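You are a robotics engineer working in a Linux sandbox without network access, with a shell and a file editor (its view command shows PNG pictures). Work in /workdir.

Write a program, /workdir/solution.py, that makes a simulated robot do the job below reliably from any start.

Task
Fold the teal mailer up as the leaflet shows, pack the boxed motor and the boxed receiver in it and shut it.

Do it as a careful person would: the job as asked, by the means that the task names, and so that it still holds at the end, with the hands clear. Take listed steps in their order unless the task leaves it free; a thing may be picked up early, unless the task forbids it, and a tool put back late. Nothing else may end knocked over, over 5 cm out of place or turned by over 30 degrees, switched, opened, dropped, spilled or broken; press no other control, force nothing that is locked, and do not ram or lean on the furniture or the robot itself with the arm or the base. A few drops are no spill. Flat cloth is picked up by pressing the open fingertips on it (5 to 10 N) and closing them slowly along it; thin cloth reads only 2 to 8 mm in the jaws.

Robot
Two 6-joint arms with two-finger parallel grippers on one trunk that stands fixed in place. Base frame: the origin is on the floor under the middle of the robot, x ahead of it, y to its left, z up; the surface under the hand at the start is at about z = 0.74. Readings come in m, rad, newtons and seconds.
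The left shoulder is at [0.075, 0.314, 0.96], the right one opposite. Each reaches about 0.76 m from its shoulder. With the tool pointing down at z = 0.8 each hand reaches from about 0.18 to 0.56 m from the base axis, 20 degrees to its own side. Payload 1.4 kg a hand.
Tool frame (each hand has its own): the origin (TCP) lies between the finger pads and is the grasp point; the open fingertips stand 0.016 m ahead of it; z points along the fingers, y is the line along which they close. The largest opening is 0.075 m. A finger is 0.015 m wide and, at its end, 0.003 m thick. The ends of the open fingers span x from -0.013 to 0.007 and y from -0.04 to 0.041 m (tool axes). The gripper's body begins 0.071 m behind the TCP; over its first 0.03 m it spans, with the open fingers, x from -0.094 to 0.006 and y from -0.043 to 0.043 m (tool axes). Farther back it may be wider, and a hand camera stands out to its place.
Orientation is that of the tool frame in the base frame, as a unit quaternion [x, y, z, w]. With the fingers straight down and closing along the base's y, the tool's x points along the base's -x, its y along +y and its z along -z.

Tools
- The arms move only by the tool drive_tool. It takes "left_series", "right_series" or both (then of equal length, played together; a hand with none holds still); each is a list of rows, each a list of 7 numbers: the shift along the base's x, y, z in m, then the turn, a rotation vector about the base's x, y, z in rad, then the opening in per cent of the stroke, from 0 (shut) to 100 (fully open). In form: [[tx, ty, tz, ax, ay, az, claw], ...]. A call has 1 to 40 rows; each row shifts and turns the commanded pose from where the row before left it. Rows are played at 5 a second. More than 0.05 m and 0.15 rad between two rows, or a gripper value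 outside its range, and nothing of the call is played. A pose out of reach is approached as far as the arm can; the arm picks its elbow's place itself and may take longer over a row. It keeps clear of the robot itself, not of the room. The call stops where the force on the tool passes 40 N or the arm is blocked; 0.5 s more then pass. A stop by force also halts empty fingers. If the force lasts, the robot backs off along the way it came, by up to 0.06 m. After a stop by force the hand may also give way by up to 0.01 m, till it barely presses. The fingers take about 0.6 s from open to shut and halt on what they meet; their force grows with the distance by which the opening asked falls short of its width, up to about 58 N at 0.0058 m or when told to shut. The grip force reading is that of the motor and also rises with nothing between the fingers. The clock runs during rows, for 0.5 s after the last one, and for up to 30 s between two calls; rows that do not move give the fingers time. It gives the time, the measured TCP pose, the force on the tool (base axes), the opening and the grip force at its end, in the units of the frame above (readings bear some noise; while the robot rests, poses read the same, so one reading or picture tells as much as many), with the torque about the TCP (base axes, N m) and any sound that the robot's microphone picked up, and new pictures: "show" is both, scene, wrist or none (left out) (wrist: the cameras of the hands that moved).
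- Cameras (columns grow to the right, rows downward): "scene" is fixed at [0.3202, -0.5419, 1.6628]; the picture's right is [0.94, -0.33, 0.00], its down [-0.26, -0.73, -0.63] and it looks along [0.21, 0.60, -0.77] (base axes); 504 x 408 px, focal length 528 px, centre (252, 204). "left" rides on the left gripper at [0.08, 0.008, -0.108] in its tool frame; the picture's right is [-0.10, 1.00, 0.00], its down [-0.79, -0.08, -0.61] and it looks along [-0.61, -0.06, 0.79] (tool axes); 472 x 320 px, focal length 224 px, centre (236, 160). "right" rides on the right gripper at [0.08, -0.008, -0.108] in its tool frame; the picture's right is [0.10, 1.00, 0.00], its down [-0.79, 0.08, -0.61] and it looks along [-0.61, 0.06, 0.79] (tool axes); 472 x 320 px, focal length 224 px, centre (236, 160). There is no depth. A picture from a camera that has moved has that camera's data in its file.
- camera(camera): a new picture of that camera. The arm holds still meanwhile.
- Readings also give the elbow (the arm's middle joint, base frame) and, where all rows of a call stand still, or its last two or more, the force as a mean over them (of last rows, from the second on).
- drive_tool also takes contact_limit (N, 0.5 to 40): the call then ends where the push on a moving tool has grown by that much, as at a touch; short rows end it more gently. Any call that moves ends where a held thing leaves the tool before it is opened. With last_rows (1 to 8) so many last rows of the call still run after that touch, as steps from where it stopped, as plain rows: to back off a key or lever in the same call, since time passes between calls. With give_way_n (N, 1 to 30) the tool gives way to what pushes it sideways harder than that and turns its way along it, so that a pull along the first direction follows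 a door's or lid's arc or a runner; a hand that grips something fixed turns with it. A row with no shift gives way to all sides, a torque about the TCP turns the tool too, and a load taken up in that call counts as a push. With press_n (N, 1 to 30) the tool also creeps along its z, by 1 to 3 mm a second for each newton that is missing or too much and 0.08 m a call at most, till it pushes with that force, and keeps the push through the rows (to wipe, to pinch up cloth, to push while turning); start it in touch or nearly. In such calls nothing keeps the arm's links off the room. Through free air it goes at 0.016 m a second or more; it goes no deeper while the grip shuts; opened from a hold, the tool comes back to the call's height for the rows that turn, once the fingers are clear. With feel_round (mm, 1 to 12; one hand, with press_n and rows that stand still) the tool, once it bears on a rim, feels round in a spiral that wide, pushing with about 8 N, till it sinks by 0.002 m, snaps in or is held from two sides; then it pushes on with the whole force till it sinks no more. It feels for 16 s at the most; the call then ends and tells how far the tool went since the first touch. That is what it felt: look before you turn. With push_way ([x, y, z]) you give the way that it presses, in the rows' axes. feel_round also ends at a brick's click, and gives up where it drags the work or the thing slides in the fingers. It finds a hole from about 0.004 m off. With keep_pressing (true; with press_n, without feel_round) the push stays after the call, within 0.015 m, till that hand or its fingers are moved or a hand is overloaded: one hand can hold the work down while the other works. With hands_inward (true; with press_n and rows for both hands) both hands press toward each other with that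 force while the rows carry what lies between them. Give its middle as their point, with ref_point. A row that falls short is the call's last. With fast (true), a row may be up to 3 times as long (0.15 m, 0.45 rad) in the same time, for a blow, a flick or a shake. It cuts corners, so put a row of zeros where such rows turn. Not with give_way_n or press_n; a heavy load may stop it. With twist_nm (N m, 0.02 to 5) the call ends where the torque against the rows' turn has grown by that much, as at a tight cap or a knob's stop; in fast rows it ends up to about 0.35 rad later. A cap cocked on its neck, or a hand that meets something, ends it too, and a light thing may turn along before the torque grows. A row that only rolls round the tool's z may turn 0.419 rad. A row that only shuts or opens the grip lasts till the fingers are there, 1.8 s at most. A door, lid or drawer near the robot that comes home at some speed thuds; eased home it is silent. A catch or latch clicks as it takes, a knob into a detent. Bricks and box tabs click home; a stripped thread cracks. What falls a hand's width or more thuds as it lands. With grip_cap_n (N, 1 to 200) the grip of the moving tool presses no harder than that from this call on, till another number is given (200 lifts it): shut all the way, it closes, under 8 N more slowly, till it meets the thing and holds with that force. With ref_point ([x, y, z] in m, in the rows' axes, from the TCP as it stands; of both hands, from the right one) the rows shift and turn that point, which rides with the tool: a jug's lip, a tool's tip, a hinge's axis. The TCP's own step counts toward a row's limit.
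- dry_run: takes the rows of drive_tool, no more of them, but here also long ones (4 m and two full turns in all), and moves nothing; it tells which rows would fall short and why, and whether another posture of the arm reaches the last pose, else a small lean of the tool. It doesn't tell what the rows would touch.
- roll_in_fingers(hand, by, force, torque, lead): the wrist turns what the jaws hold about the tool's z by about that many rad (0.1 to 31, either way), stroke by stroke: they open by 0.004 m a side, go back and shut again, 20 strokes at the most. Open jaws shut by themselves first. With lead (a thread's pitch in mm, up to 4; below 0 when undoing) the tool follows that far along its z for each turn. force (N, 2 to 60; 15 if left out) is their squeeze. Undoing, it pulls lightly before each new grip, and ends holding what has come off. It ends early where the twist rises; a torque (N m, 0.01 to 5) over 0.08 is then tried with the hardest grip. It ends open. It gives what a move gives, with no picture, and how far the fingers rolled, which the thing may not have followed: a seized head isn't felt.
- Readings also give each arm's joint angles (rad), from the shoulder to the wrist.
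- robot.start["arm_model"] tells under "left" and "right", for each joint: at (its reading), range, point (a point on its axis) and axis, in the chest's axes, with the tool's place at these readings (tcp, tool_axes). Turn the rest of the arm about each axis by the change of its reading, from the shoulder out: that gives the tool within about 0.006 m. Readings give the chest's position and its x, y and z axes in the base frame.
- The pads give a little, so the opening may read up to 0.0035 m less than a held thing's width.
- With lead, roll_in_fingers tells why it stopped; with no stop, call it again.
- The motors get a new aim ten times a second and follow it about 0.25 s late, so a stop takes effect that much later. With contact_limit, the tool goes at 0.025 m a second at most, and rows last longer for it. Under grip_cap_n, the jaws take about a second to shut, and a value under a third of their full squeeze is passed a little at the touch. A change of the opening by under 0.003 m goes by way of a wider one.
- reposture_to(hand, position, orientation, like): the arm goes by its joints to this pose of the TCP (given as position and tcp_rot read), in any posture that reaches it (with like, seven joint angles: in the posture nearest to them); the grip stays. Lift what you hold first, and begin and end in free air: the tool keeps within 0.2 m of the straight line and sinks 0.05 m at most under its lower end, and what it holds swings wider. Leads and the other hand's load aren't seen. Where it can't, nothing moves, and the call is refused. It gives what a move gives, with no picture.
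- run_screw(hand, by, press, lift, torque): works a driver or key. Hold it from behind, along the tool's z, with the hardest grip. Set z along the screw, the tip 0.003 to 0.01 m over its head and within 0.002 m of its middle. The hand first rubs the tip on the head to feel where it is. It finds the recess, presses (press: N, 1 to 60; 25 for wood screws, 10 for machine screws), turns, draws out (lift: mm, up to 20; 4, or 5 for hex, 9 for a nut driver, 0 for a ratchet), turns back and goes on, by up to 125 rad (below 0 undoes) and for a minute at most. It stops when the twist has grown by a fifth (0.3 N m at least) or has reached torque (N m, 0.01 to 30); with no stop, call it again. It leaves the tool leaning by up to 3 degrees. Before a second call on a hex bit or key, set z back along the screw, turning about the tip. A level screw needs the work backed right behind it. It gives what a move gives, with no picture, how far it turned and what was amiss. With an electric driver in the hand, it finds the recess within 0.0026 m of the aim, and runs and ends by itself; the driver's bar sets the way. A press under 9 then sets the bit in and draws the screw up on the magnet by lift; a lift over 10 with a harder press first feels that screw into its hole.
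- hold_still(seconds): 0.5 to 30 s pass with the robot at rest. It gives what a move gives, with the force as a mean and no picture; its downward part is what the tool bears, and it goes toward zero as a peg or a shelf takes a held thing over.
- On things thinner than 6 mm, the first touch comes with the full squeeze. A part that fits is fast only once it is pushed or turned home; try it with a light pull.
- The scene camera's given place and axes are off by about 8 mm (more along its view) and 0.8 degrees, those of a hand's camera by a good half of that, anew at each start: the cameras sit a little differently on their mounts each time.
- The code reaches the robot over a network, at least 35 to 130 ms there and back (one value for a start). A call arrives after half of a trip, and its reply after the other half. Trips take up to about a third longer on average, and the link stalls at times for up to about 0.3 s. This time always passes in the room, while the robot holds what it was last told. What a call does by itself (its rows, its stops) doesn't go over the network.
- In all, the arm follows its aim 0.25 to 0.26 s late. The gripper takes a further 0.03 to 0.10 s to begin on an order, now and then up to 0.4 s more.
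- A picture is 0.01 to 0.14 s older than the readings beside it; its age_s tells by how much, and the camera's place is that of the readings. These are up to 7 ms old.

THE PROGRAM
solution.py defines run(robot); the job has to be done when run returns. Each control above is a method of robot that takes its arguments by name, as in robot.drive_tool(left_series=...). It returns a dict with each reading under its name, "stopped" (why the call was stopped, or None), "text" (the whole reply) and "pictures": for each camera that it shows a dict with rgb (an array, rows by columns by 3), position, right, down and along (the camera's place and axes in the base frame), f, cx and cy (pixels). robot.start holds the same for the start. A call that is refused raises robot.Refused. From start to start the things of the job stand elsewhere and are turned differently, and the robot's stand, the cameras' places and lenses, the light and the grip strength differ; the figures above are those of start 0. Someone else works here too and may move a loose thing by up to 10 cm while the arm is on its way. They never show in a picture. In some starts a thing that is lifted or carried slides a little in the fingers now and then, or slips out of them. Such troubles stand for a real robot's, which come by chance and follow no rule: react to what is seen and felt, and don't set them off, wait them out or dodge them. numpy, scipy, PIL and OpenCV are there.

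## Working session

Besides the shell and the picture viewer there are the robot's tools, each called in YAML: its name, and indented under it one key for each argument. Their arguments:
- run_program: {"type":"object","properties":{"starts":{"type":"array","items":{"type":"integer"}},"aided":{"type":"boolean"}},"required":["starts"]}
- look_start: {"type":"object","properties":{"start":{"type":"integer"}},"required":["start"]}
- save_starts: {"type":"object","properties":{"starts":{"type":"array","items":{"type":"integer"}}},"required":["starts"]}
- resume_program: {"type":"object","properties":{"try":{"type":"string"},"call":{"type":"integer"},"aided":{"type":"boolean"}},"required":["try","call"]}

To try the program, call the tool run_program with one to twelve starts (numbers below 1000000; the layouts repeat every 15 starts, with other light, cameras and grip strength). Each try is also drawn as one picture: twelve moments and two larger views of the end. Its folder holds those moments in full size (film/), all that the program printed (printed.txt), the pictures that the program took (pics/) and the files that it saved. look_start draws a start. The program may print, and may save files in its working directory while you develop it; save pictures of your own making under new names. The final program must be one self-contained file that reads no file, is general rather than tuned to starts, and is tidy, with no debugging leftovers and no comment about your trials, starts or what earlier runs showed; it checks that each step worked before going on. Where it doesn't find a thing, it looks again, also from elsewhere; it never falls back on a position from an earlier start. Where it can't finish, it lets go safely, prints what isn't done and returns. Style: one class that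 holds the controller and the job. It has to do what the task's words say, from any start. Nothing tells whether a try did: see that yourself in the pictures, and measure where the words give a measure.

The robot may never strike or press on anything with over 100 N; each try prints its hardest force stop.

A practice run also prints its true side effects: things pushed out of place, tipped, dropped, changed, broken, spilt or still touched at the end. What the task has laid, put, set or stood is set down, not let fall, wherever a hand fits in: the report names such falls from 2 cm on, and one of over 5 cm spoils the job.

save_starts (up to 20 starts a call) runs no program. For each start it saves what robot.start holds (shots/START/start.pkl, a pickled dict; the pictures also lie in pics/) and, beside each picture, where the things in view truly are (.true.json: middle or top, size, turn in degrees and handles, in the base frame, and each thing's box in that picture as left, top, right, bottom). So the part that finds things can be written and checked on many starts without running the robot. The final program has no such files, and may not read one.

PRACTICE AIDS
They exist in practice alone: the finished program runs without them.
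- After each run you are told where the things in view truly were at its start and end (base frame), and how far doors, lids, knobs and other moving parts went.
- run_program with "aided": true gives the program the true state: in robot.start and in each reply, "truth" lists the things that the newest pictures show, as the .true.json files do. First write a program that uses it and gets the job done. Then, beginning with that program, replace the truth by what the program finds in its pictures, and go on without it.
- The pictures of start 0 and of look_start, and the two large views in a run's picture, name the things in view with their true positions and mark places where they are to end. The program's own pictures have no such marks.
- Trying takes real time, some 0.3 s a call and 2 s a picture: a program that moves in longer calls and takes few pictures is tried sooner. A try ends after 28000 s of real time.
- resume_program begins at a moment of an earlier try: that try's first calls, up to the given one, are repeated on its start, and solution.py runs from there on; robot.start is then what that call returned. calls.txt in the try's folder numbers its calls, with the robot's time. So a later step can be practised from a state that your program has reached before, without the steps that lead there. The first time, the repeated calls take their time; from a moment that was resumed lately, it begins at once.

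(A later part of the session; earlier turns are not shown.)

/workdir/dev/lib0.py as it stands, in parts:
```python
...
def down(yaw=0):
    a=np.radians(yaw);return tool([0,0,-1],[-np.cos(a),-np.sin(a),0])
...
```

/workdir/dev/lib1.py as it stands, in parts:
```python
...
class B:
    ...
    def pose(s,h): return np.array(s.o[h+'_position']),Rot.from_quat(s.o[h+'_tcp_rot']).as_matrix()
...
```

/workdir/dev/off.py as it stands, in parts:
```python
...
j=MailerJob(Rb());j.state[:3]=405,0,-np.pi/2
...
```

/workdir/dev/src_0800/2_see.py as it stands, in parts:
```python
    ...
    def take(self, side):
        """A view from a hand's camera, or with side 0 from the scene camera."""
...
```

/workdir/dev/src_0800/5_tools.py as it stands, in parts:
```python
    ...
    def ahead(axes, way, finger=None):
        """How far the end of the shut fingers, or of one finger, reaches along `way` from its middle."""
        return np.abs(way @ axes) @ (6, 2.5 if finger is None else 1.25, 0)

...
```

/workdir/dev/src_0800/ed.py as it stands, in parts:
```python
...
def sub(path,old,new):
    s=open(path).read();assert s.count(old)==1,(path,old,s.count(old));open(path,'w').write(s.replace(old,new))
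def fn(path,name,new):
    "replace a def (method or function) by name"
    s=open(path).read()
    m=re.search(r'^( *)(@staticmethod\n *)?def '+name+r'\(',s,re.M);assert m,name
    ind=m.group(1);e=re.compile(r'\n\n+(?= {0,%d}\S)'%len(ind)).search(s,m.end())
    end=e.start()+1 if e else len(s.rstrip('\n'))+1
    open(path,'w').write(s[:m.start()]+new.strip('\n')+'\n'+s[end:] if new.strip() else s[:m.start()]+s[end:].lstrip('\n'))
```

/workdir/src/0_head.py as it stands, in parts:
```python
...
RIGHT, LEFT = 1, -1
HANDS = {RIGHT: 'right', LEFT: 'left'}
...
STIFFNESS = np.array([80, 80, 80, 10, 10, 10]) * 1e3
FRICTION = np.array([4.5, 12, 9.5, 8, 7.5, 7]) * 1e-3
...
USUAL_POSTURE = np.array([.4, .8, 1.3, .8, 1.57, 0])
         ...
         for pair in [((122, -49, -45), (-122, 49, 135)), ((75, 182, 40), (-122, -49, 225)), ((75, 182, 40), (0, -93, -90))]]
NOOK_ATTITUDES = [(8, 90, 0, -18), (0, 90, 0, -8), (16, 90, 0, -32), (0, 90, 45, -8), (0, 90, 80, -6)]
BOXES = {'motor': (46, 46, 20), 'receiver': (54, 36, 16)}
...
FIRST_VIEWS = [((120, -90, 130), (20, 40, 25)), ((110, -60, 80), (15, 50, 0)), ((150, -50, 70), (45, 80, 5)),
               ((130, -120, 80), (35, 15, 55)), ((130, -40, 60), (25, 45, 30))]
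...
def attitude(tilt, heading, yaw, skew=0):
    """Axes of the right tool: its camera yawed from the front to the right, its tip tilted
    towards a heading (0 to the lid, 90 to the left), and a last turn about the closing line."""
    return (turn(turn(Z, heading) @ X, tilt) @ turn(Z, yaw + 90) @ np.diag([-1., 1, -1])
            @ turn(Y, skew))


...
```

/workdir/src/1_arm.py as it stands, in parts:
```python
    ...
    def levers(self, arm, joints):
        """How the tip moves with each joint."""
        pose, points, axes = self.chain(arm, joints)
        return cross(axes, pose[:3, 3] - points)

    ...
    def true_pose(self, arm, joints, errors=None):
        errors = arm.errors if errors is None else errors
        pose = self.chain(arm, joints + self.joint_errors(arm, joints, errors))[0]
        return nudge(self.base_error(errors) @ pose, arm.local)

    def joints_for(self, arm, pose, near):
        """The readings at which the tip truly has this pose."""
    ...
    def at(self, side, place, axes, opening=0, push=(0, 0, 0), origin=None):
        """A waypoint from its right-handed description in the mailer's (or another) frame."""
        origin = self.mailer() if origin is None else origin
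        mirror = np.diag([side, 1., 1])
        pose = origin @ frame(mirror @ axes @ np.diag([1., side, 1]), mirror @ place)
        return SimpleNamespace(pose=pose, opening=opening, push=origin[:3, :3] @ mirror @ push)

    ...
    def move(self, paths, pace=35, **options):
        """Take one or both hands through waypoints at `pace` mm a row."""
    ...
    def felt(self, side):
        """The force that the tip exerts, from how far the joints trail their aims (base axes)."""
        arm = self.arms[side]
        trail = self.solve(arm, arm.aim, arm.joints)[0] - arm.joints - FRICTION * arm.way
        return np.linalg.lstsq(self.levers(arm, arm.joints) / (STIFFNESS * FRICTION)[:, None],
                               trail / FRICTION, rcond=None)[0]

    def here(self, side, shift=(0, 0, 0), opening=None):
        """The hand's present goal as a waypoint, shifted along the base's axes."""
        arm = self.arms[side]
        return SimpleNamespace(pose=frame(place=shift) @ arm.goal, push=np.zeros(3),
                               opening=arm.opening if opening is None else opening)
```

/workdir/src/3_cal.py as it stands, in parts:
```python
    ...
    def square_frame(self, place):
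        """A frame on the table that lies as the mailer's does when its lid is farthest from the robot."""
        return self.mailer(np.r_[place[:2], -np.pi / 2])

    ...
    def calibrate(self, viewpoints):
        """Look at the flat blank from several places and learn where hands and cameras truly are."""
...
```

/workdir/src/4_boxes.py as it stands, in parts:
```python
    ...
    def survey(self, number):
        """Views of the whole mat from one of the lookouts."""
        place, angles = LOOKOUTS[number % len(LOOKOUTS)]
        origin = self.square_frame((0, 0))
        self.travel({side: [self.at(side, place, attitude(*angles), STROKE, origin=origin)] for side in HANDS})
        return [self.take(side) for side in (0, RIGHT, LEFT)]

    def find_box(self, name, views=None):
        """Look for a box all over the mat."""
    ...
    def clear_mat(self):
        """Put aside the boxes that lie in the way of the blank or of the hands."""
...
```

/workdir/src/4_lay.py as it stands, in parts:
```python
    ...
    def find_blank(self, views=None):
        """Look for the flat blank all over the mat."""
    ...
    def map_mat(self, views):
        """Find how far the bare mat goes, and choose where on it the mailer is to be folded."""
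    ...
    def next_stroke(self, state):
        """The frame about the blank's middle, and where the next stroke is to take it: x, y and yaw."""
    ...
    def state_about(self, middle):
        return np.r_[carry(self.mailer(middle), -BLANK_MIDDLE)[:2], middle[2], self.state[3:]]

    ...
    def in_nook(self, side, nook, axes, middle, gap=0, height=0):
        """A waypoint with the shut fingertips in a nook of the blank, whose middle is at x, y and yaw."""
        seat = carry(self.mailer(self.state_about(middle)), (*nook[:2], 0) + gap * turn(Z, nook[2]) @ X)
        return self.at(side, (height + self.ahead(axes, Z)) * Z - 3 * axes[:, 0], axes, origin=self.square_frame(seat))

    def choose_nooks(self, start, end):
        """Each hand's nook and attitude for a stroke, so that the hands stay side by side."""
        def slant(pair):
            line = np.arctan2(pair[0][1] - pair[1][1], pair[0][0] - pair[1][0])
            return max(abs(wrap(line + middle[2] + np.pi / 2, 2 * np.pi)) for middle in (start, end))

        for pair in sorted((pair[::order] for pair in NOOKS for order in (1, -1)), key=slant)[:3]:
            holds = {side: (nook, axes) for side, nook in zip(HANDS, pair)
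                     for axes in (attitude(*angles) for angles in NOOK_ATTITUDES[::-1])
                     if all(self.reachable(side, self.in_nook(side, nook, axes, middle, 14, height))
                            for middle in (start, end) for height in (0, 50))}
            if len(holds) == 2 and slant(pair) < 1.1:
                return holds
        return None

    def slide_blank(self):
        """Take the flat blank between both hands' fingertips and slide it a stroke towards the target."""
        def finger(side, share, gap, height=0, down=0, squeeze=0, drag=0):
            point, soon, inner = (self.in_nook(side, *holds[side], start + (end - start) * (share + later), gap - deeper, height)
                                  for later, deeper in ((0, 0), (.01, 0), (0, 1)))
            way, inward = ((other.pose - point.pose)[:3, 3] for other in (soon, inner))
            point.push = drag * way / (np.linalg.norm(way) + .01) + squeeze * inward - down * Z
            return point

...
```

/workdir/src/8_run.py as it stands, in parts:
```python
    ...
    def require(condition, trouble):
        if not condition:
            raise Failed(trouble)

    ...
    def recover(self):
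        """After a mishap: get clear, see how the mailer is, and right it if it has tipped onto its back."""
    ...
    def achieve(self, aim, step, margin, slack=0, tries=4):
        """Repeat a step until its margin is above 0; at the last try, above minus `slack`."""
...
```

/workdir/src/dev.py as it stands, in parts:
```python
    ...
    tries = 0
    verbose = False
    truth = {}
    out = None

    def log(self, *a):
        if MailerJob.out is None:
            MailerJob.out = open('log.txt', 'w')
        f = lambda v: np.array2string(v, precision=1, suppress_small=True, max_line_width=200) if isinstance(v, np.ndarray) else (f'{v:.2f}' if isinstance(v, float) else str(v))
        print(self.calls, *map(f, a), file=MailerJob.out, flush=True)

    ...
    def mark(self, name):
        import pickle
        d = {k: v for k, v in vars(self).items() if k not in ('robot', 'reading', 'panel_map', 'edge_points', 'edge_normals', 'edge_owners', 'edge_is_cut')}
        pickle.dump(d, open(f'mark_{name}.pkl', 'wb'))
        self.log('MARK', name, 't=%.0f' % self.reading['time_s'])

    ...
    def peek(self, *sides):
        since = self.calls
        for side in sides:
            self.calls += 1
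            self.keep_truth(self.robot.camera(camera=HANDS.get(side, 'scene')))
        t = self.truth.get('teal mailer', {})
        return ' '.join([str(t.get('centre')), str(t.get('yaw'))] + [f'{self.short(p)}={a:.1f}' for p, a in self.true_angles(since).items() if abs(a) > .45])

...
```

```bash
cd /workdir; L(){ sed 's/  */ /g; s/\[ /[/g; s/ \]/]/g' runs/106_start$1/log.txt | awk -v a=$2 -v b=$3 '$1>=a && $1<=b' | cut -c1-230; }; echo 30; L 30 420 470; echo; echo 40; L 40 408 450
```

```text
30
420 10.70 [0.416, 0.004, 0.743] -84.0 front=80.9 Rfe=89.5 Rbe=89.4 Ro=89.8 Rt=69.6 Ri=108.4 Lfe=95.7 Lbe=89.8 Lo=39.3 Lt=1.2 Li=1.3
422 10 [0.416, 0.004, 0.743] -84.0 front=80.8 Rfe=89.5 Rbe=89.4 Ro=89.7 Rt=69.7 Ri=107.0 Lfe=95.8 Lbe=89.9 Lo=39.3 Lt=1.2 Li=1.3
424 9.30 [0.416, 0.004, 0.742] -84.0 front=80.6 Rfe=89.5 Rbe=89.4 Ro=89.8 Rt=69.7 Ri=107.6 Lfe=95.5 Lbe=89.7 Lo=39.2 Lt=1.2 Li=1.3
425 r [85.7 -6.9 17.5] e [6. -8.9 0.5] F [-0.5 2.1 -5.2] w10 stopped in row 10 (right hand): the held thing left the tool; the commanded pose is now the measured one GAP 19
426 r [85.1 -7.8 16.8] e [5.4 -9.8 -0.2] F [-0.5 2.3 -5.7] w9 stopped in row 2 (right hand): the held thing left the tool; the commanded pose is now the measured one GAP 19
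426 l [76.2 21.5 29.9] e [5. 2.5 0.3] F [-0.7 -0.3 -18.3] w2 stopped in row 2 (right hand): the held thing left the tool; the commanded pose is now the measured one GAP 19
428 8.50 [0.417, 0.005, 0.743] -83.0 front=80.6 Rfe=89.6 Rbe=89.4 Ro=89.7 Rt=70.5 Ri=106.8 Lfe=95.4 Lbe=89.2 Lo=39.2 Lt=1.2 Li=1.2
430 open [0.417, 0.005, 0.743] -83.0 front=80.6 Rfe=89.5 Rbe=89.4 Ro=89.7 Rt=70.1 Ri=107.1 Lfe=95.5 Lbe=89.3 Lo=39.2 Lt=1.2 Li=1.2
432 LOOK [1] 0.56/86 [417.4 7.7] -82.6 d [5.1 -1.3] front=80 back=89 lid=-21 Rfe=97(90) Rbe=88(89) Ro=86(90) Rt=82~4(70) Ri=97~4(107) Lfe=97(96) Lbe=92(89) Lo=38(39) Lt=3~3(1) Li=4~3(1)
435 pressed [0.415, 0.004, 0.741] -84.0 front=80.5 Rfe=89.4 Rbe=89.4 Ro=89.6 Rt=70.6 Ri=105.7 Lfe=95.3 Lbe=89.2 Lo=39.0 Lt=1.2 Li=1.2
442 r [185.9 -44.3 128.3] e [0.1 0.1 -1.7] F [0.4 -0.4 1.2] w0 stopped in row 9 (left hand): the held thing left the tool; the commanded pose is now the measured one
442 l [185.5 5.6 125.5] e [-5.5 0.9 -4.5] F [3.9 -1.4 8.6] w0 stopped in row 9 (left hand): the held thing left the tool; the commanded pose is now the measured one
445 LOOK [1, -1] 0.22/376 [476.3 51.7] -55.1 d [58.9 44.] front=80(78) back=-27(48) lid=-20(-19) Rfe=97 Rbe=88 Ro=138(50) Rt=87~4(49) Ri=92~4(65) Lfe=97(96) Lbe=92(89) Lo=43(38) Lt=3~3(1) Li=4~3(1)
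449 LOOK [1, -1, 0] 0.27/605 [398.8 67.2] -78.5 d [-18.6 59.6] front=62(78) back=6(48) lid=-25 Rfe=97~7(87) Rbe=-8~4(86) Ro=103(50) Rt=87~8(49) Ri=92~8(65) Lfe=98~8(96) Lbe=73~5(89) Lo=41(38) Lt=3(1) Li=4(1)
453 LOOK [1, -1, 0] 0.27/461 [371.2 105.3] -97.1 d [-46.2 97.6] front=81(78) back=4(48) lid=-17~3(-19) Rfe=98~6(87) Rbe=88~7 Ro=137~6(50) Rt=87~8(49) Ri=92~8(65) Lfe=97~8(96) Lbe=120~3(89) Lo=40(38) Lt=3(1) Li=4(1)
453 TROUBLE lock the right wall the mailer is not as it should be 
466 LOOK [1, -1] 0.18/386 [466.5 74.6] -61.7 d [49.1 66.9] front=89~6(78) back=-37(48) lid=-22~4(-19) Rfe=97~8(87) Rbe=88~8 Ro=136(50) Rt=87~8(49) Ri=92~8(65) Lfe=97~8(96) Lbe=96~4(89) Lo=34(38) Lt=3(1) Li=4(1)
470 LOOK [1, -1, 0] 0.26/594 [398.6 69.2] -79.2 d [-18.8 61.5] front=62(78) back=6(48) lid=-25 Rfe=97~8(87) Rbe=-1~3(86) Ro=99(50) Rt=87~8(49) Ri=92~8(65) Lfe=98~8(96) Lbe=73~5(89) Lo=50(38) Lt=3(1) Li=4(1)

40
409 11.40 [0.41, 0.01, 0.742] -85.0 front=80.7 Rfe=89.6 Rbe=89.4 Ro=90.0 Rt=69.2 Ri=108.9 Lfe=91.1 Lbe=90.8 Lo=39.3 Lt=1.2 Li=1.3
411 10.70 [0.41, 0.01, 0.742] -85.0 front=80.7 Rfe=89.4 Rbe=89.4 Ro=89.8 Rt=69.6 Ri=107.9 Lfe=91.3 Lbe=90.8 Lo=39.3 Lt=1.2 Li=1.3
413 10 [0.41, 0.01, 0.742] -85.0 front=80.7 Rfe=89.4 Rbe=89.4 Ro=89.8 Rt=69.6 Ri=107.8 Lfe=91.3 Lbe=91.0 Lo=39.3 Lt=1.2 Li=1.3
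415 9.30 [0.41, 0.01, 0.742] -85.0 front=80.7 Rfe=89.5 Rbe=89.4 Ro=89.8 Rt=69.6 Ri=107.2 Lfe=91.3 Lbe=91.0 Lo=39.3 Lt=1.2 Li=1.3
417 8.50 [0.41, 0.01, 0.742] -85.0 front=80.7 Rfe=89.5 Rbe=89.4 Ro=89.9 Rt=69.0 Ri=110.1 Lfe=91.3 Lbe=91.1 Lo=39.2 Lt=1.2 Li=1.3
419 open [0.41, 0.01, 0.742] -85.0 front=80.7 Rfe=89.5 Rbe=89.3 Ro=89.0 Rt=68.8 Ri=95.3 Lfe=91.3 Lbe=91.2 Lo=39.2 Lt=1.2 Li=1.2
421 LOOK [1] 0.28/100 [407.1 10.2] -84.7 d [5.2 -4.4] front=79 back=155~6 lid=-20 Rfe=96(90) Rbe=86(89) Ro=88~3(88) Rt=82~4(68) Ri=97~4(82) Lfe=93~5(91) Lbe=90~4(91) Lo=41(39)
424 pressed [0.409, 0.01, 0.741] -86.0 front=80.7 Rfe=89.2 Rbe=89.3 Ro=89.3 Rt=59.4 Ri=108.8 Lfe=91.3 Lbe=91.2 Lo=39.2 Lt=1.2 Li=1.2
433 LOOK [1, -1] 0.17/277 [411.2 26.1] -79.2 d [9.3 11.4] front=62(75) back=-15(51) lid=-19(-19) Rfe=96(87) Rbe=86(85) Ro=92~4(51) Rt=87~4 Ri=92~4(65) Lfe=93~5(99) Lbe=91~4(88) Lo=147(38)
437 LOOK [1, -1, 0] 0.27/445 [422.5 -12.] -80.0 d [20.7 -26.7] front=59(65) back=-35(49) lid=-20~8 Rfe=96~8(87) Rbe=86~8(85) Ro=80~6(51) Rt=87~8(50) Ri=92~8(65) Lfe=92~7(99) Lbe=31(88) Lo=25(38)
441 LOOK [1, -1, 0] 0.11/570 [408.6 110.9] 28.5 d [6.7 96.2] front=54~3(64) back=88(48) lid=-14~3 Rfe=96~8(87) Rbe=86~8(85) Ro=88~3(51) Rt=87~8 Ri=92~8(65) Lfe=92~8(99) Lbe=89~6(88) Lo=64(38)
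441 TROUBLE lock the right wall the mailer is not as it should be 
446 l [203.4 16.1 201.3] e [4.7 -8.9 -8.7] F [-0.8 -0.2 6.1] w16 heard: thud
```

```bash
cd /workdir; grep -n "MARK s4" runs/106_start{30,32,40,44}/log.txt; grep -n "MARK right" runs/106_start{32,44}/log.txt
```

```text
runs/106_start30/log.txt:298:393 MARK s4 t=704
runs/106_start32/log.txt:305:412 MARK s4 t=716
runs/106_start40/log.txt:296:384 MARK s4 t=709
runs/106_start44/log.txt:99:277 MARK s4 t=604
runs/106_start32/log.txt:320:455 MARK right t=813
runs/106_start44/log.txt:116:324 MARK right t=713
```

```bash
cd /workdir; L(){ sed 's/  */ /g; s/\[ /[/g; s/ \]/]/g; s/Rfe=[^ ]* //; s/ L[tfb][a-z]*=[^ ]*//g; s/ Li=[^ ]*//; s/; the commanded.*one//' runs/106_start$1/log.txt | awk -v a=$2 -v b=$3 '$1>=a && $1<=b' | cut -c1-190; }; echo 30; L 30 393 419; echo; echo 40; L 40 384 408; echo 32; L 32 412 455; echo 44; L 44 277 324
```

```text
30
393 LOOK [1, -1] 0.85/455 [414.1 -0.] -84.4 d [2.5 -1.1] front=80 back=42 lid=11 Rbe=87(86) Ro=38(39) Rt=3(1) Lo=38(40)
393 TRY raise the left wall 0 margin 13.4
393 MARK s4 t=704
398 LOOK [1] 0.95/258 [411.2 3.7] -86.1 d [-2.9 3.7] front=80(81) back=89(89) lid=11(9) Rbe=87 Ro=37 Lo=38(40)
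405 LOOK [1] 0.93/244 [412.3 8.9] -85.1 d [1.2 5.2] front=80(81) back=89(90) lid=-20(-22) Rbe=88 Ro=38 Rt=3(1) Lo=38(39)
409 (90, 75, 10) [0.411, 0.004, 0.744] -87.0 front=80.5 Rbe=90.0 Ro=90.4 Rt=80.8 Ri=10.2 Lo=39.4
411 (88, 90, 60) [0.412, 0.004, 0.743] -86.0 back=89.9 Rbe=89.4 Ro=89.7 Rt=89.4 Ri=60.3 Lo=39.4
413 r [83.4 0.9 21.4] e [5.4 -1.1 0.4] F [-1.6 2.4 -4.] w19 stopped in row 9 (right hand): the held thing left the tool GAP 15
416 12.30 [0.416, 0.004, 0.742] -84.0 front=80.9 Rbe=89.3 Ro=89.6 Rt=69.9 Ri=105.6 Lo=39.4
418 11.40 [0.415, 0.004, 0.742] -84.0 front=80.9 Rbe=89.3 Ro=89.5 Rt=70.6 Ri=104.1 Lo=39.3

40
384 LOOK [1, -1] 0.64/492 [401.9 5.3] -84.1 d [0.2 -4.] front=79 back=41 lid=11 Rbe=86(85) Ro=39(38) Lo=41(40)
384 TRY raise the left wall 0 margin 16.3
384 MARK s4 t=709
389 LOOK [1] 0.62/258 [400. 8.8] -86.3 d [-1.9 3.5] front=79(80) back=89(90) lid=11(9) Rbe=86 Ro=38 Lo=41(39)
396 LOOK [1] 0.63/253 [401.9 14.7] -85.7 d [1.9 5.8] front=79(80) back=89(91) lid=-20(-22) Rbe=86 Ro=39 Lo=41(39)
400 (90, 75, 10) [0.407, 0.01, 0.743] -86.0 front=80.4 Rbe=90.0 Ro=90.4 Rt=79.7 Ri=11.1 Lo=39.4
402 (88, 90, 60) [0.407, 0.01, 0.743] -86.0 back=91.2 Rbe=89.3 Ro=89.2 Rt=89.9 Ri=57.7 Lo=39.4
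405 r [83.6 -1.5 19.7] e [5.7 -3.5 2.7] F [-1.5 3. -8.6] w16 stopped in row 1 (right hand): the held thing left the tool GAP 15
407 12.30 [0.41, 0.01, 0.742] -85.0 front=80.7 Rbe=89.3 Ro=89.5 Rt=70.8 Ri=103.7 Lo=39.3
32
412 LOOK [1, -1] 0.91/447 [404.4 2.9] -85.6 d [0.6 -0.3] front=81 back=42 lid=11 Rbe=86(84) Ro=38(38) Lo=40(40)
412 TRY raise the left wall 0 margin 14.8
412 MARK s4 t=716
417 LOOK [1] 0.94/258 [401.6 6.7] -87.4 d [-2.8 3.8] front=80(81) back=88(89) lid=11(9) Rbe=86 Ro=37 Rt=3(1) Lo=40(40)
424 LOOK [1] 0.90/252 [402.6 11.3] -86.7 d [1. 4.6] front=80(81) back=88(90) lid=-21(-22) Rbe=86 Ro=38 Rt=4(1) Lo=40(40)
428 (90, 75, 10) [0.393, 0.009, 0.744] -87.0 front=80.8 Rbe=90.1 Ro=90.4 Rt=79.9 Ri=11.4 Lo=39.9
430 (88, 90, 60) [0.393, 0.009, 0.743] -87.0 back=89.8 Rbe=89.4 Ro=89.8 Rt=90.3 Ri=57.7 Lo=39.9
432 r [84.5 -0.1 20.8] e [6.5 -2.1 -0.2] F [-1.5 1.2 -2.7] w19 stopped in row 9 (right hand): the held thing left the tool GAP 13
435 12.30 [0.396, 0.011, 0.742] -86.0 front=81.2 Rbe=89.4 Ro=89.7 Rt=69.8 Ri=106.4 Lo=39.8
437 11.40 [0.397, 0.012, 0.742] -85.0 front=81.1 Rbe=89.4 Ro=89.6 Rt=76.4 Ri=102.6 Lo=39.8
438 r [83.9 -9. 7.4] e [5.2 -11. -9.6] F [0.5 -0.2 0.2] w15 heard: click GAP 16
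439 10.70 [0.397, 0.012, 0.742] -85.0 front=81.1 Rbe=89.3 Ro=89.6 Rt=80.5 Ri=98.7 Lo=39.8
441 open [0.397, 0.012, 0.743] -85.0 front=81.1 Rbe=89.3 Ro=89.6 Rt=80.5 Ri=98.7 Lo=39.8
443 LOOK [1] 0.67/105 [405.3 8.6] -85.3 d [2.7 -2.8] front=81 back=88(90) lid=-21 Rbe=86 Ro=87(90) Rt=82~4(80) Ri=97~4(99) Lo=40(40)
446 pressed [0.396, 0.012, 0.741] -85.0 back=90.0 Ro=89.6 Rt=89.1 Ri=90.2 Lo=39.7
455 LOOK [1, -1] 0.86/381 [405. 7.4] -83.6 d [-0.3 -1.2] front=81 back=81 lid=-22(-22) Rbe=86(89) Ro=90(89) Rt=87~4(89) Ri=92~4(90) Lo=40(40)
455 TRY lock the right wall 0 margin 28.8
455 MARK right t=813
44
277 LOOK [1, -1] 0.71/472 [402.1 3.2] -86.4 d [0.2 -4.4] front=82 back=42 lid=11 Rbe=83(82) Ro=39(38) Lo=41(40)
277 TRY raise the left wall 0 margin 16.2
277 MARK s4 t=604
282 LOOK [1] 0.82/265 [399.4 9.] -88.5 d [-2.7 5.9] front=82(82) back=88(89) lid=10(9) Rbe=84 Ro=38 Lo=41(40)
289 LOOK [1] 0.80/246 [399.8 14.8] -88.0 d [0.4 5.8] front=82(82) back=88(89) lid=-20(-21) Rbe=84 Ro=38 Lo=41(40)
293 (90, 75, 10) [0.394, 0.008, 0.743] -88.0 front=82.1 Rbe=90.0 Ro=90.4 Rt=75.2 Ri=12.0 Lo=40.1
295 (88, 90, 60) [0.394, 0.008, 0.743] -87.0 front=82.1 Rbe=89.2 Ro=88.8 Rt=91.9 Ri=49.2 Lo=40.1
297 r [83.3 -0.4 22.] e [5.3 -2.4 1.] F [-1. 1. -2.5] w20 stopped in row 9 (right hand): the held thing left the tool GAP 12
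300 12.30 [0.396, 0.01, 0.742] -87.0 front=82.0 Rbe=89.4 Ro=89.7 Rt=69.8 Ri=107.4 Lo=40.0
302 11.40 [0.396, 0.01, 0.742] -87.0 front=81.9 Rbe=89.3 Ro=89.5 Rt=71.0 Ri=104.3 Lo=40.0
304 10.70 [0.396, 0.01, 0.742] -87.0 front=81.9 Rbe=89.3 Ro=89.5 Rt=71.1 Ri=104.1 Lo=39.9
306 10 [0.395, 0.01, 0.742] -87.0 front=81.8 Rbe=89.3 Ro=89.6 Rt=79.3 Ri=99.9 Lo=39.9
307 r [85.6 -10.3 5.5] e [6.3 -12.3 -11.5] F [-0. 0.3 -0.5] w13 heard: click GAP 13
308 9.30 [0.395, 0.01, 0.742] -87.0 front=81.8 Rbe=89.3 Ro=89.6 Rt=80.9 Ri=98.4 Lo=39.9
310 open [0.395, 0.01, 0.742] -87.0 front=81.8 Rbe=89.3 Ro=89.5 Rt=80.8 Ri=98.4 Lo=39.9
312 LOOK [1] 0.67/75 [400.7 9.8] -86.6 d [0.9 -5.] front=82 back=88 lid=-20 Rbe=84(89) Ro=87(90) Rt=82~4(81) Ri=97~4(98) Lo=41(40)
315 pressed [0.395, 0.01, 0.741] -87.0 Rbe=89.3 Ro=89.5 Rt=86.4 Ri=92.9 Lo=39.9
324 LOOK [1, -1] 0.74/399 [398.4 9.5] -85.4 d [-2.3 -0.4] front=82 back=81 lid=-20 Rbe=84(89) Ro=91(89) Rt=87~4(88) Ri=92~4(91) Lo=41(40)
324 TRY lock the right wall 0 margin 30.3
324 MARK right t=713
324 slide mailer -1 (422, 0)
```

```bash
cd /workdir; cat dev/off.py | head -40; cat src/mk.py; ls src/x | tr '\n' ' '; cat src/3_cal.py
```

```text
"offline job: from off import *  -> j, G"
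import pickle,runpy,numpy as np,os,subprocess
subprocess.run('OUT=/tmp/t/s.py /workdir/src/mk.py',shell=True)
G=runpy.run_path('/tmp/t/s.py');globals().update({k:v for k,v in G.items() if not k.startswith('__')})
class Rb: start=pickle.load(open('/workdir/shots/3/start.pkl','rb'))
j=MailerJob(Rb());j.state[:3]=405,0,-np.pi/2
np.set_printoptions(precision=2,suppress=True,linewidth=200)
def box(**k):
    for n,v in dict(front=79,back=79,lid=-18).items(): j.expect(n,v,1)
    for s in HANDS:
        for n in ('front ear','back ear','wing','outer','top','inner'): j.note(s,n,90)
    for n,v in k.items(): j.expect(n,v,1)
def probe(side,p):
    arm=j.arms[side]
    try: q=j.joints_for(arm,p.pose,USUAL_POSTURE)
    except Failed: return 'UNREACH '+str(MailerJob.unreach[3:])
    arm.width=p.opening;h,l=j.body(arm,q)
    return f'{q} minx {h[:,0].min():.0f} r {np.hypot(*h[:,:2].T).min():.0f}/{np.hypot(*l[:,:2].T).min()-36:.0f} z {h[:,2].min()-740:.0f}/{l[:,2].min()-776:.0f}'
#!/usr/bin/env python3
"""mk.py final | mk.py [exp.py] [RUN mark]"""
import sys,glob,base64,zlib,os,pickle
os.chdir('/workdir/src');a=sys.argv[1:]
parts=sorted(glob.glob('[0-8]*_*.py'));body=''.join(open(p).read() for p in parts)
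if a==['final']:
    s=''.join(l for l in (body+open('9_tail.py').read()).splitlines(True) if not l.rstrip().endswith('#D'))
else:
    s=body+open('dev.py').read()
    if a and a[0].endswith('.py'): s+='\n'+open('x/lib.py').read()+open('x/'+a.pop(0)).read()
    else: s+='\ndef exp(job): job.run()\n'
    if a:
        d=glob.glob(f'/workdir/runs/{a[0]}*')[0];raw=open(f'{d}/mark_{a[1]}.pkl','rb').read()
        s+=f'''
def run(robot):
    import pickle,zlib,base64
    job=MailerJob.__new__(MailerJob);vars(job).update(pickle.loads(zlib.decompress(base64.b64decode({base64.b64encode(zlib.compress(raw))!r}))))
    job.robot,job.reading=robot,robot.start;job.build_blank();job.hand_corners=np.vstack(job.hand_shape(STROKE))
    for arm in job.arms.values(): arm.limits[2]=ELBOW_RANGE
    for arm in job.arms.values(): job.read_arm(arm)
    exp(job)
'''
        print('resume',d[9:],pickle.loads(raw)['calls'])
    else: s+='\ndef run(robot):\n    exp(MailerJob(robot))\n'
compile(s,'solution.py','exec')
open(os.environ.get('OUT','/workdir/solution.py'),'w').write(s)
a.py b.py dragsim.py dry.py lib.py restsim.py     # ---- Learning the arms' and cameras' errors from the flat blank ----

    def sight(self, view, rough):
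        """Place a hand's camera against the flat blank, for the calibration."""
        view.doubt = np.r_[[15] * 3, [.05] * 3] if rough else np.r_[[5] * 3, [.02] * 3]
        still = np.eye(len(self.state)) * 1e-10
        state = self.search([view], self.state, 60, range(-9, 10, 3)) if rough else self.state
        fit = self.fit([view], state, still, widths=(16, 12, 8, 8, 5, 5, 3, 2, 1.2, .8, .8))
        if fit.share < .85: self.log('sight', view.side, fit.share, fit.sought.sum(), view.twist[:3], view.twist[3:] * 1e3)  #D
        if fit.share > .75 and fit.found.sum() > 70:
            noise = np.linalg.inv(fit.certainty) + np.diag(np.r_[[.7] * 3, [.0025] * 3] ** 2)
            self.sightings[-1].append((view.side, view.joints, np.linalg.cholesky(np.linalg.inv(noise)).T,
                                       np.linalg.inv(self.mailer(state)) @ self.camera_of(view)))

    def tip_corners(self, width):
        return np.array([(TIP_CORNER + Y * width / 2) * (1, sign, 1) for sign in (1, -1)])

    def find_fingertips(self, side, views):
        """The pixels of both open fingertips, in what the views of a hand have in common."""
        arm, view = self.arms[side], views[0]
        colours = np.array([each.rgb[..., ::2] - each.rgb[..., 1:2] for each in views])
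        colourful = np.sort(np.linalg.norm(colours, axis=3), axis=0)[-(len(views) + 1) // 2:].mean(0)
        local = carry(np.linalg.inv(arm.mount), self.tip_corners(arm.width))
        found, guesses = [], view.centre + view.focal * local[:, :2] / local[:, 2:]
        for guess in guesses:
            corner = np.int32(guess) - (30, 30)
            patch = cv2.resize(colourful[corner[1]:, corner[0]:][:70, :60], None, fx=4, fy=4)
            grey = np.uint8(patch < (np.percentile(patch, 3) + np.percentile(patch, 60)) / 2)
            _, labels, stats, _ = cv2.connectedComponentsWithStats(cv2.morphologyEx(grey, cv2.MORPH_OPEN, np.ones((3, 3))))
            if len(stats) < 2:
                return None
            rows, columns = np.nonzero(labels == 1 + np.argmax(stats[1:, cv2.CC_STAT_AREA]))
            found.append(corner + np.array([columns[rows < rows.min() + 8].mean() + .5, rows.min()]) / 4 - .5)
        found = np.array(found)
        self.log('tips', side, found.ravel(), np.diff(found - guesses, axis=0))  #D
        if (np.abs(np.diff(found - guesses, axis=0)) > (10, 4)).any():
            return None
        return (found - view.centre) / view.focal, arm.width

    def solve_errors(self):
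        """The arms' errors, and the blank's places, that explain all sightings best. Gives the worst misfit."""
        def sighting(side, joints, weight, camera, values):
            arm, errors = self.arms[side], values[:count]
            seen = self.mailer(values[count:]) @ camera @ np.linalg.inv(self.wrist_camera(arm, np.eye(4), errors))
            return weight @ twist_between(self.true_pose(arm, joints, errors), seen)

        def fingertips(side, rays, width, errors):
            camera = self.wrist_camera(self.arms[side], np.eye(4), errors)
            local = carry(np.linalg.inv(camera), self.tip_corners(width))
            return (local[:, :2] / local[:, 2:] - rays).ravel() / .0015

        count = len(ERROR_SPREAD)
        own = {RIGHT: np.arange(count), LEFT: count + np.arange(count)}
        terms = [(partial(fingertips, side, *seen), own[side]) for side, seen in self.fingertips.items() if seen]
        for place, sightings in enumerate(self.sightings):
            terms += [(partial(sighting, *seen), np.r_[own[seen[0]], 2 * count + 3 * place + np.arange(3)])
                      for seen in sightings]
        values = np.concatenate([self.arms[RIGHT].errors, self.arms[LEFT].errors] + self.blank_places)
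        mean = np.r_[np.zeros(2 * count), values[2 * count:]]
        spread = np.r_[ERROR_SPREAD, ERROR_SPREAD, [30, 30, .1] * len(self.sightings)]
        for tolerance in (1e3, 30, 6, 6):
            matrix, vector = np.eye(len(values)), (mean - values) / spread
            worst = 0
            for term, used in terms:
                misfit = term(values[used])
                slopes = np.array([term(values[used] + step) - misfit for step in np.diag(spread[used] * 1e-3)]) * 1e3
                weight = 1 / (1 + misfit @ misfit / tolerance ** 2)
                matrix[np.ix_(used, used)] += weight * slopes @ slopes.T
                vector[used] -= weight * slopes @ misfit
                worst = max(worst, np.linalg.norm(misfit))
            values = values + spread * np.linalg.solve(matrix, vector)
        for side, arm in self.arms.items():
            arm.errors = values[own[side]]
            arm.goal = self.true_pose(arm, arm.wanted)
        self.blank_places = list(values[2 * count:].reshape(-1, 3))
        self.state[:3] = self.blank_places[-1]
        self.log('solved', worst, np.sqrt(np.mean((values / spread)[:2 * count] ** 2)), self.state[:2], np.degrees(self.state[2]))  #D
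        return worst

    def square_frame(self, place):
        """A frame on the table that lies as the mailer's does when its lid is farthest from the robot."""
        return self.mailer(np.r_[place[:2], -np.pi / 2])

    def reachable(self, side, point):
        try:
            joints = self.joints_for(self.arms[side], point.pose, USUAL_POSTURE)
        except Failed:
            return False
        return .5 < joints[2] < 2.65 and self.trunk_room(self.arms[side], joints) > 12

    def gather_sightings(self, viewpoints):
        origin = self.square_frame(carry(self.mailer(), BLANK_MIDDLE))
        self.sightings.append([])
        self.blank_places.append(self.state[:3].copy())
        views = {side: [] for side in HANDS}
        for number, (place, angles) in enumerate(viewpoints):
            points = {side: self.at(side, place, attitude(*angles), STROKE, origin=origin) for side in HANDS}
            points = {side: [point] for side, point in points.items() if self.reachable(side, point)}
            self.travel(points)
            for side in points:
                views[side].append(self.take(side))
                self.sight(views[side][-1], rough=len(views[side]) < 3)
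            if number < 2:
                self.solve_errors()
        for side in HANDS:
            if len(views[side]) > 2 and not self.fingertips.get(side):
                self.fingertips[side] = self.find_fingertips(side, views[side])

    def calibrate(self, viewpoints):
        """Look at the flat blank from several places and learn where hands and cameras truly are."""
        errors, fingertips = [arm.errors for arm in self.arms.values()], dict(self.fingertips)
        for tolerance in (5, 5, 8):
            self.gather_sightings(viewpoints)
            if self.solve_errors() < tolerance and all(sum(seen[0] == side for seen in self.sightings[-1]) > 1 for side in HANDS):
                break
            del self.sightings[-1], self.blank_places[-1]
            self.arms[RIGHT].errors, self.arms[LEFT].errors = errors
            self.fingertips = dict(fingertips)
            self.find_blank()
        else:
            raise Failed('the hand cameras do not agree on where the blank is')
        view = self.take(0)
        view.doubt = np.r_[[12] * 3, [.015] * 3]
        if self.fit([view], self.state, np.eye(len(self.state)) * 1e-10).share > .6:
            self.scene_error = self.scene_error + view.twist
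```

```bash
cd /workdir/dev; cat > k.py <<'E'
from off import *
arm=j.arms[RIGHT]
for place in [(356,-122),(454,-122),(520,-75),(400,-220),(400,-20)]:
  for att in [(8,90,0,-18),(0,90,0,-8),(0,90,0,0),(0,90,0,6),(-6,90,0,0),(8,90,0,0)]:
    p=j.at(RIGHT,(0,0,0),attitude(*att),origin=j.square_frame(place))
    try: q=j.joints_for(arm,p.pose,USUAL_POSTURE)
    except Failed: print(place,att,'unreach');continue
    L=j.levers(arm,q);C=L.T@(L/STIFFNESS[:,None]);K=np.linalg.inv(C)
    print(place,att,'Kdiag',np.diag(K),'zx/xx %.2f zy/yy %.2f'%(K[2,0]/K[0,0],K[2,1]/K[1,1]),'fricz %.1f'%(np.abs((K@L.T)[2])@FRICTION),'q',q)
E
python3 k.py
```

```text
(356, -122) (8, 90, 0, -18) Kdiag [0.2  0.23 1.05] zx/xx -1.41 zy/yy -1.00 fricz 4.1 q [0.49 0.48 2.25 0.08 1.6  0.51]
(356, -122) (0, 90, 0, -8) Kdiag [0.14 0.18 0.7 ] zx/xx -0.67 zy/yy -0.42 fricz 3.4 q [0.52 0.61 1.97 0.44 1.64 0.51]
(356, -122) (0, 90, 0, 0) Kdiag [0.13 0.19 0.58] zx/xx -0.14 zy/yy -0.31 fricz 3.2 q [0.48 0.71 1.81 0.62 1.57 0.48]
(356, -122) (0, 90, 0, 6) Kdiag [0.13 0.19 0.51] zx/xx 0.17 zy/yy -0.25 fricz 3.0 q [0.46 0.79 1.68 0.76 1.52 0.46]
(356, -122) (-6, 90, 0, 0) Kdiag [0.13 0.18 0.54] zx/xx -0.09 zy/yy -0.10 fricz 3.0 q [0.53 0.75 1.74 0.71 1.66 0.53]
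(356, -122) (8, 90, 0, 0) Kdiag [0.12 0.22 0.62] zx/xx -0.21 zy/yy -0.56 fricz 3.3 q [0.42 0.67 1.89 0.52 1.44 0.43]
(454, -122) (8, 90, 0, -18) Kdiag [0.18 0.19 0.6 ] zx/xx -1.10 zy/yy -0.65 fricz 3.1 q [0.38 0.71 1.81 0.28 1.56 0.4 ]
(454, -122) (0, 90, 0, -8) Kdiag [0.13 0.17 0.44] zx/xx -0.61 zy/yy -0.28 fricz 2.7 q [0.41 0.88 1.47 0.67 1.63 0.4 ]
(454, -122) (0, 90, 0, 0) Kdiag [0.12 0.17 0.38] zx/xx -0.24 zy/yy -0.20 fricz 2.6 q [0.39 1.01 1.23 0.9  1.57 0.39]
(454, -122) (0, 90, 0, 6) Kdiag [0.13 0.17 0.34] zx/xx 0.01 zy/yy -0.15 fricz 2.5 q [0.37 1.13 1.01 1.1  1.53 0.37]
(454, -122) (-6, 90, 0, 0) Kdiag [0.13 0.16 0.36] zx/xx -0.19 zy/yy -0.06 fricz 2.5 q [0.42 1.06 1.14 0.99 1.67 0.42]
(454, -122) (8, 90, 0, 0) Kdiag [0.12 0.18 0.39] zx/xx -0.31 zy/yy -0.37 fricz 2.7 q [0.34 0.96 1.33 0.81 1.44 0.34]
(520, -75) (8, 90, 0, -18) Kdiag [0.17 0.17 0.4 ] zx/xx -0.86 zy/yy -0.56 fricz 2.6 q [0.42 0.97 1.31 0.52 1.58 0.44]
(520, -75) (0, 90, 0, -8) Kdiag [0.14 0.15 0.31] zx/xx -0.48 zy/yy -0.26 fricz 2.3 q [0.44 1.25 0.73 1.03 1.63 0.44]
(520, -75) (0, 90, 0, 0) unreach
(520, -75) (0, 90, 0, 6) unreach
(520, -75) (-6, 90, 0, 0) unreach
(520, -75) (8, 90, 0, 0) unreach
(400, -220) (8, 90, 0, -18) Kdiag [0.19 0.22 0.96] zx/xx -1.51 zy/yy -0.66 fricz 4.0 q [0.16 0.5  2.2  0.11 1.49 0.2 ]
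(400, -220) (0, 90, 0, -8) Kdiag [0.13 0.2  0.68] zx/xx -0.89 zy/yy -0.18 fricz 3.4 q [0.22 0.62 1.95 0.43 1.6  0.22]
(400, -220) (0, 90, 0, 0) Kdiag [0.11 0.2  0.56] zx/xx -0.27 zy/yy -0.13 fricz 3.1 q [0.21 0.73 1.76 0.65 1.57 0.21]
(400, -220) (0, 90, 0, 6) Kdiag [0.12 0.2  0.48] zx/xx 0.11 zy/yy -0.10 fricz 2.9 q [0.2  0.83 1.61 0.8  1.55 0.19]
(400, -220) (-6, 90, 0, 0) Kdiag [0.12 0.19 0.54] zx/xx -0.23 zy/yy 0.05 fricz 3.0 q [0.25 0.76 1.73 0.69 1.67 0.25]
(400, -220) (8, 90, 0, 0) Kdiag [0.11 0.21 0.57] zx/xx -0.32 zy/yy -0.35 fricz 3.2 q [0.14 0.72 1.79 0.61 1.43 0.14]
(400, -20) (8, 90, 0, -18) Kdiag [0.18 0.19 0.58] zx/xx -0.95 zy/yy -0.85 fricz 3.1 q [0.66 0.73 1.78 0.3  1.66 0.67]
(400, -20) (0, 90, 0, -8) Kdiag [0.14 0.16 0.43] zx/xx -0.45 zy/yy -0.44 fricz 2.7 q [0.66 0.9  1.42 0.71 1.66 0.66]
(400, -20) (0, 90, 0, 0) Kdiag [0.13 0.16 0.37] zx/xx -0.15 zy/yy -0.33 fricz 2.6 q [0.63 1.02 1.21 0.91 1.57 0.63]
(400, -20) (0, 90, 0, 6) Kdiag [0.14 0.16 0.34] zx/xx 0.04 zy/yy -0.26 fricz 2.5 q [0.61 1.13 1.02 1.08 1.51 0.6 ]
(400, -20) (-6, 90, 0, 0) Kdiag [0.14 0.15 0.35] zx/xx -0.09 zy/yy -0.17 fricz 2.5 q [0.66 1.09 1.07 1.05 1.65 0.66]
(400, -20) (8, 90, 0, 0) Kdiag [0.13 0.18 0.4 ] zx/xx -0.23 zy/yy -0.51 fricz 2.7 q [0.59 0.94 1.37 0.75 1.45 0.59]
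```

```bash
cd /workdir/src; python3 - <<'E'
from ed import *
sub('0_head.py',"NOOK_ATTITUDES = [(8, 90, 0, -18), (0, 90, 0, -8), (16, 90, 0, -32), (0, 90, 45, -8), (0, 90, 80, -6)]",
"NOOK_ATTITUDES = [(-5, 90, 0, 0), (-4, 90, 0, -8), (0, 90, 45, -3), (4, 90, 0, -16), (0, 90, 80, -3), (16, 90, 0, -30)]")
sub('4_lay.py',"(height + self.ahead(axes, Z)) * Z - 3 * axes[:, 0], axes,","(height + self.ahead(axes, Z)) * Z, axes,")
sub('4_lay.py',"self.in_nook(side, nook, axes, middle, 14, height)","self.in_nook(side, nook, axes, middle, 18, height)")
fn('4_lay.py','slide_blank','''    def skim(self, paths):
        """Lead fingertips along the table, bearing on it just hard enough to stay down."""
        def tip(side):
            return self.true_pose(self.arms[side], self.arms[side].joints)[:3, 3]

        extra, table = {side: -1.2 * Z for side in paths}, {side: tip(side)[2] for side in paths}
        for points in zip(*paths.values()):
            for side, point in zip(paths, points):
                point.pose[2, 3], point.push = table[side], point.push + extra[side]
            self.move({side: [point] for side, point in zip(paths, points)}, 5)
            for side, point in zip(paths, points):
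                miss = point.pose[:3, 3] - tip(side)
                self.log('  skim', side, miss, extra[side], self.felt(side)) if self.verbose2 else 0  #D
                self.require(np.linalg.norm(miss) < 45, 'a hand is held up')
                table[side] += min(.15, -miss[2])
                relief = .25 * miss[2] - .2 if miss[2] < -.8 else .05 * max(0, np.linalg.norm(miss) - 4)
                extra[side] = np.clip(extra[side] + np.r_[.05 * miss[:2], relief], (-2.5, -2.5, -3.5), (2.5, 2.5, 1.5))

    def slide_blank(self):
        """Take the flat blank between both hands' fingertips and slide it a stroke towards the target."""
        def finger(side, share, gap, height=0, down=0, squeeze=0, drag=0):
            point, soon, inner = (self.in_nook(side, *holds[side], start + (end - start) * (share + later), gap - deeper, height)
                                  for later, deeper in ((0, 0), (.01, 0), (0, 1)))
            way, inward = ((other.pose - point.pose)[:3, 3] for other in (soon, inner))
            point.push = drag * way / (np.linalg.norm(way) + .01) + squeeze * inward - down * Z
            return point

        def fingers(*steps):
            return {side: [finger(side, *step) for step in steps] for side in HANDS}

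        start, goal = self.next_stroke(self.state)
        for part in ((1, 1, 1), (1, 1, .5), (1, 1, 0), (.5, .5, 0)):
            end = start + (goal - start) * part
            holds = self.choose_nooks(start, end)
            if holds:
                break
        self.require(holds, 'the blank is out of reach')
        self.log('stroke', start, end, [h[0] for h in holds.values()], [np.degrees(np.arccos(-h[1][2, 2])).round() for h in holds.values()])  #D
        self.move(fingers((0, 18, 50), (0, 18, 10)))
        self.move(fingers((0, 18, 0), (0, 18, 0, 3)), 4)
        count = 2 + int(np.linalg.norm((end - start) * (1, 1, 170)) / 13)
        self.skim(fingers(*[(0, gap, 0, 0, 1.2) for gap in (12, 6, 2, 2)],
                          *[(min(1, number / count), 2, 0, 0, .6, .9) for number in range(1, count + 3)]))
        self.move(fingers((1, 3, 0, .5), (1, 10, 3), (1, 16, 15)), 5)
        origin = self.square_frame(end)
        self.move({side: [self.here(side, 35 * Z), self.at(side, (100, -70, 100), attitude(20, 40, 20), origin=origin)] for side in HANDS})
        self.state = self.state_about(end)
        self.find_blank([self.take(side) for side in HANDS])
        self.log('STROKE ERR', (self.next_stroke(self.state)[0] - end) * (1, 1, 57.3), 'of', (end - start) * (1, 1, 57.3))  #D
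''')
sub('dev.py',"    verbose = False\n","    verbose = False\n    verbose2 = False\n")
E
cat > x/a.py <<'E'
def exp(j):
    j.find_blank(); j.calibrate(FIRST_VIEWS); views=j.survey(1); j.find_blank(views); j.map_mat(views+j.survey(2))
    for name in BOXES: j.find_box(name,views)
    j.clear_mat(); j.mark('cleared'); j.find_blank()
    j.verbose2=True
    real=j.next_stroke
    rng=np.random.default_rng(int(j.state[0]*100))
    for k in range(3):
        j.next_stroke=real
        try: j.achieve('lay', j.slide_blank, j.squareness, 10, 6)
        except Failed as e: j.log('FAILED',e)
        j.log('DONE',k,j.peek(0))
        if k==2: break
        goal=np.r_[rng.uniform(415,460),rng.uniform(-35,35),-np.pi/2+rng.uniform(-.5,.5)]
        j.next_stroke=lambda s:(real(s)[0],goal)
        try: j.slide_blank()
        except Failed as e: j.log('FAILED',e); j.recover()
E
./mk.py a.py
```

```text
(no output)
```

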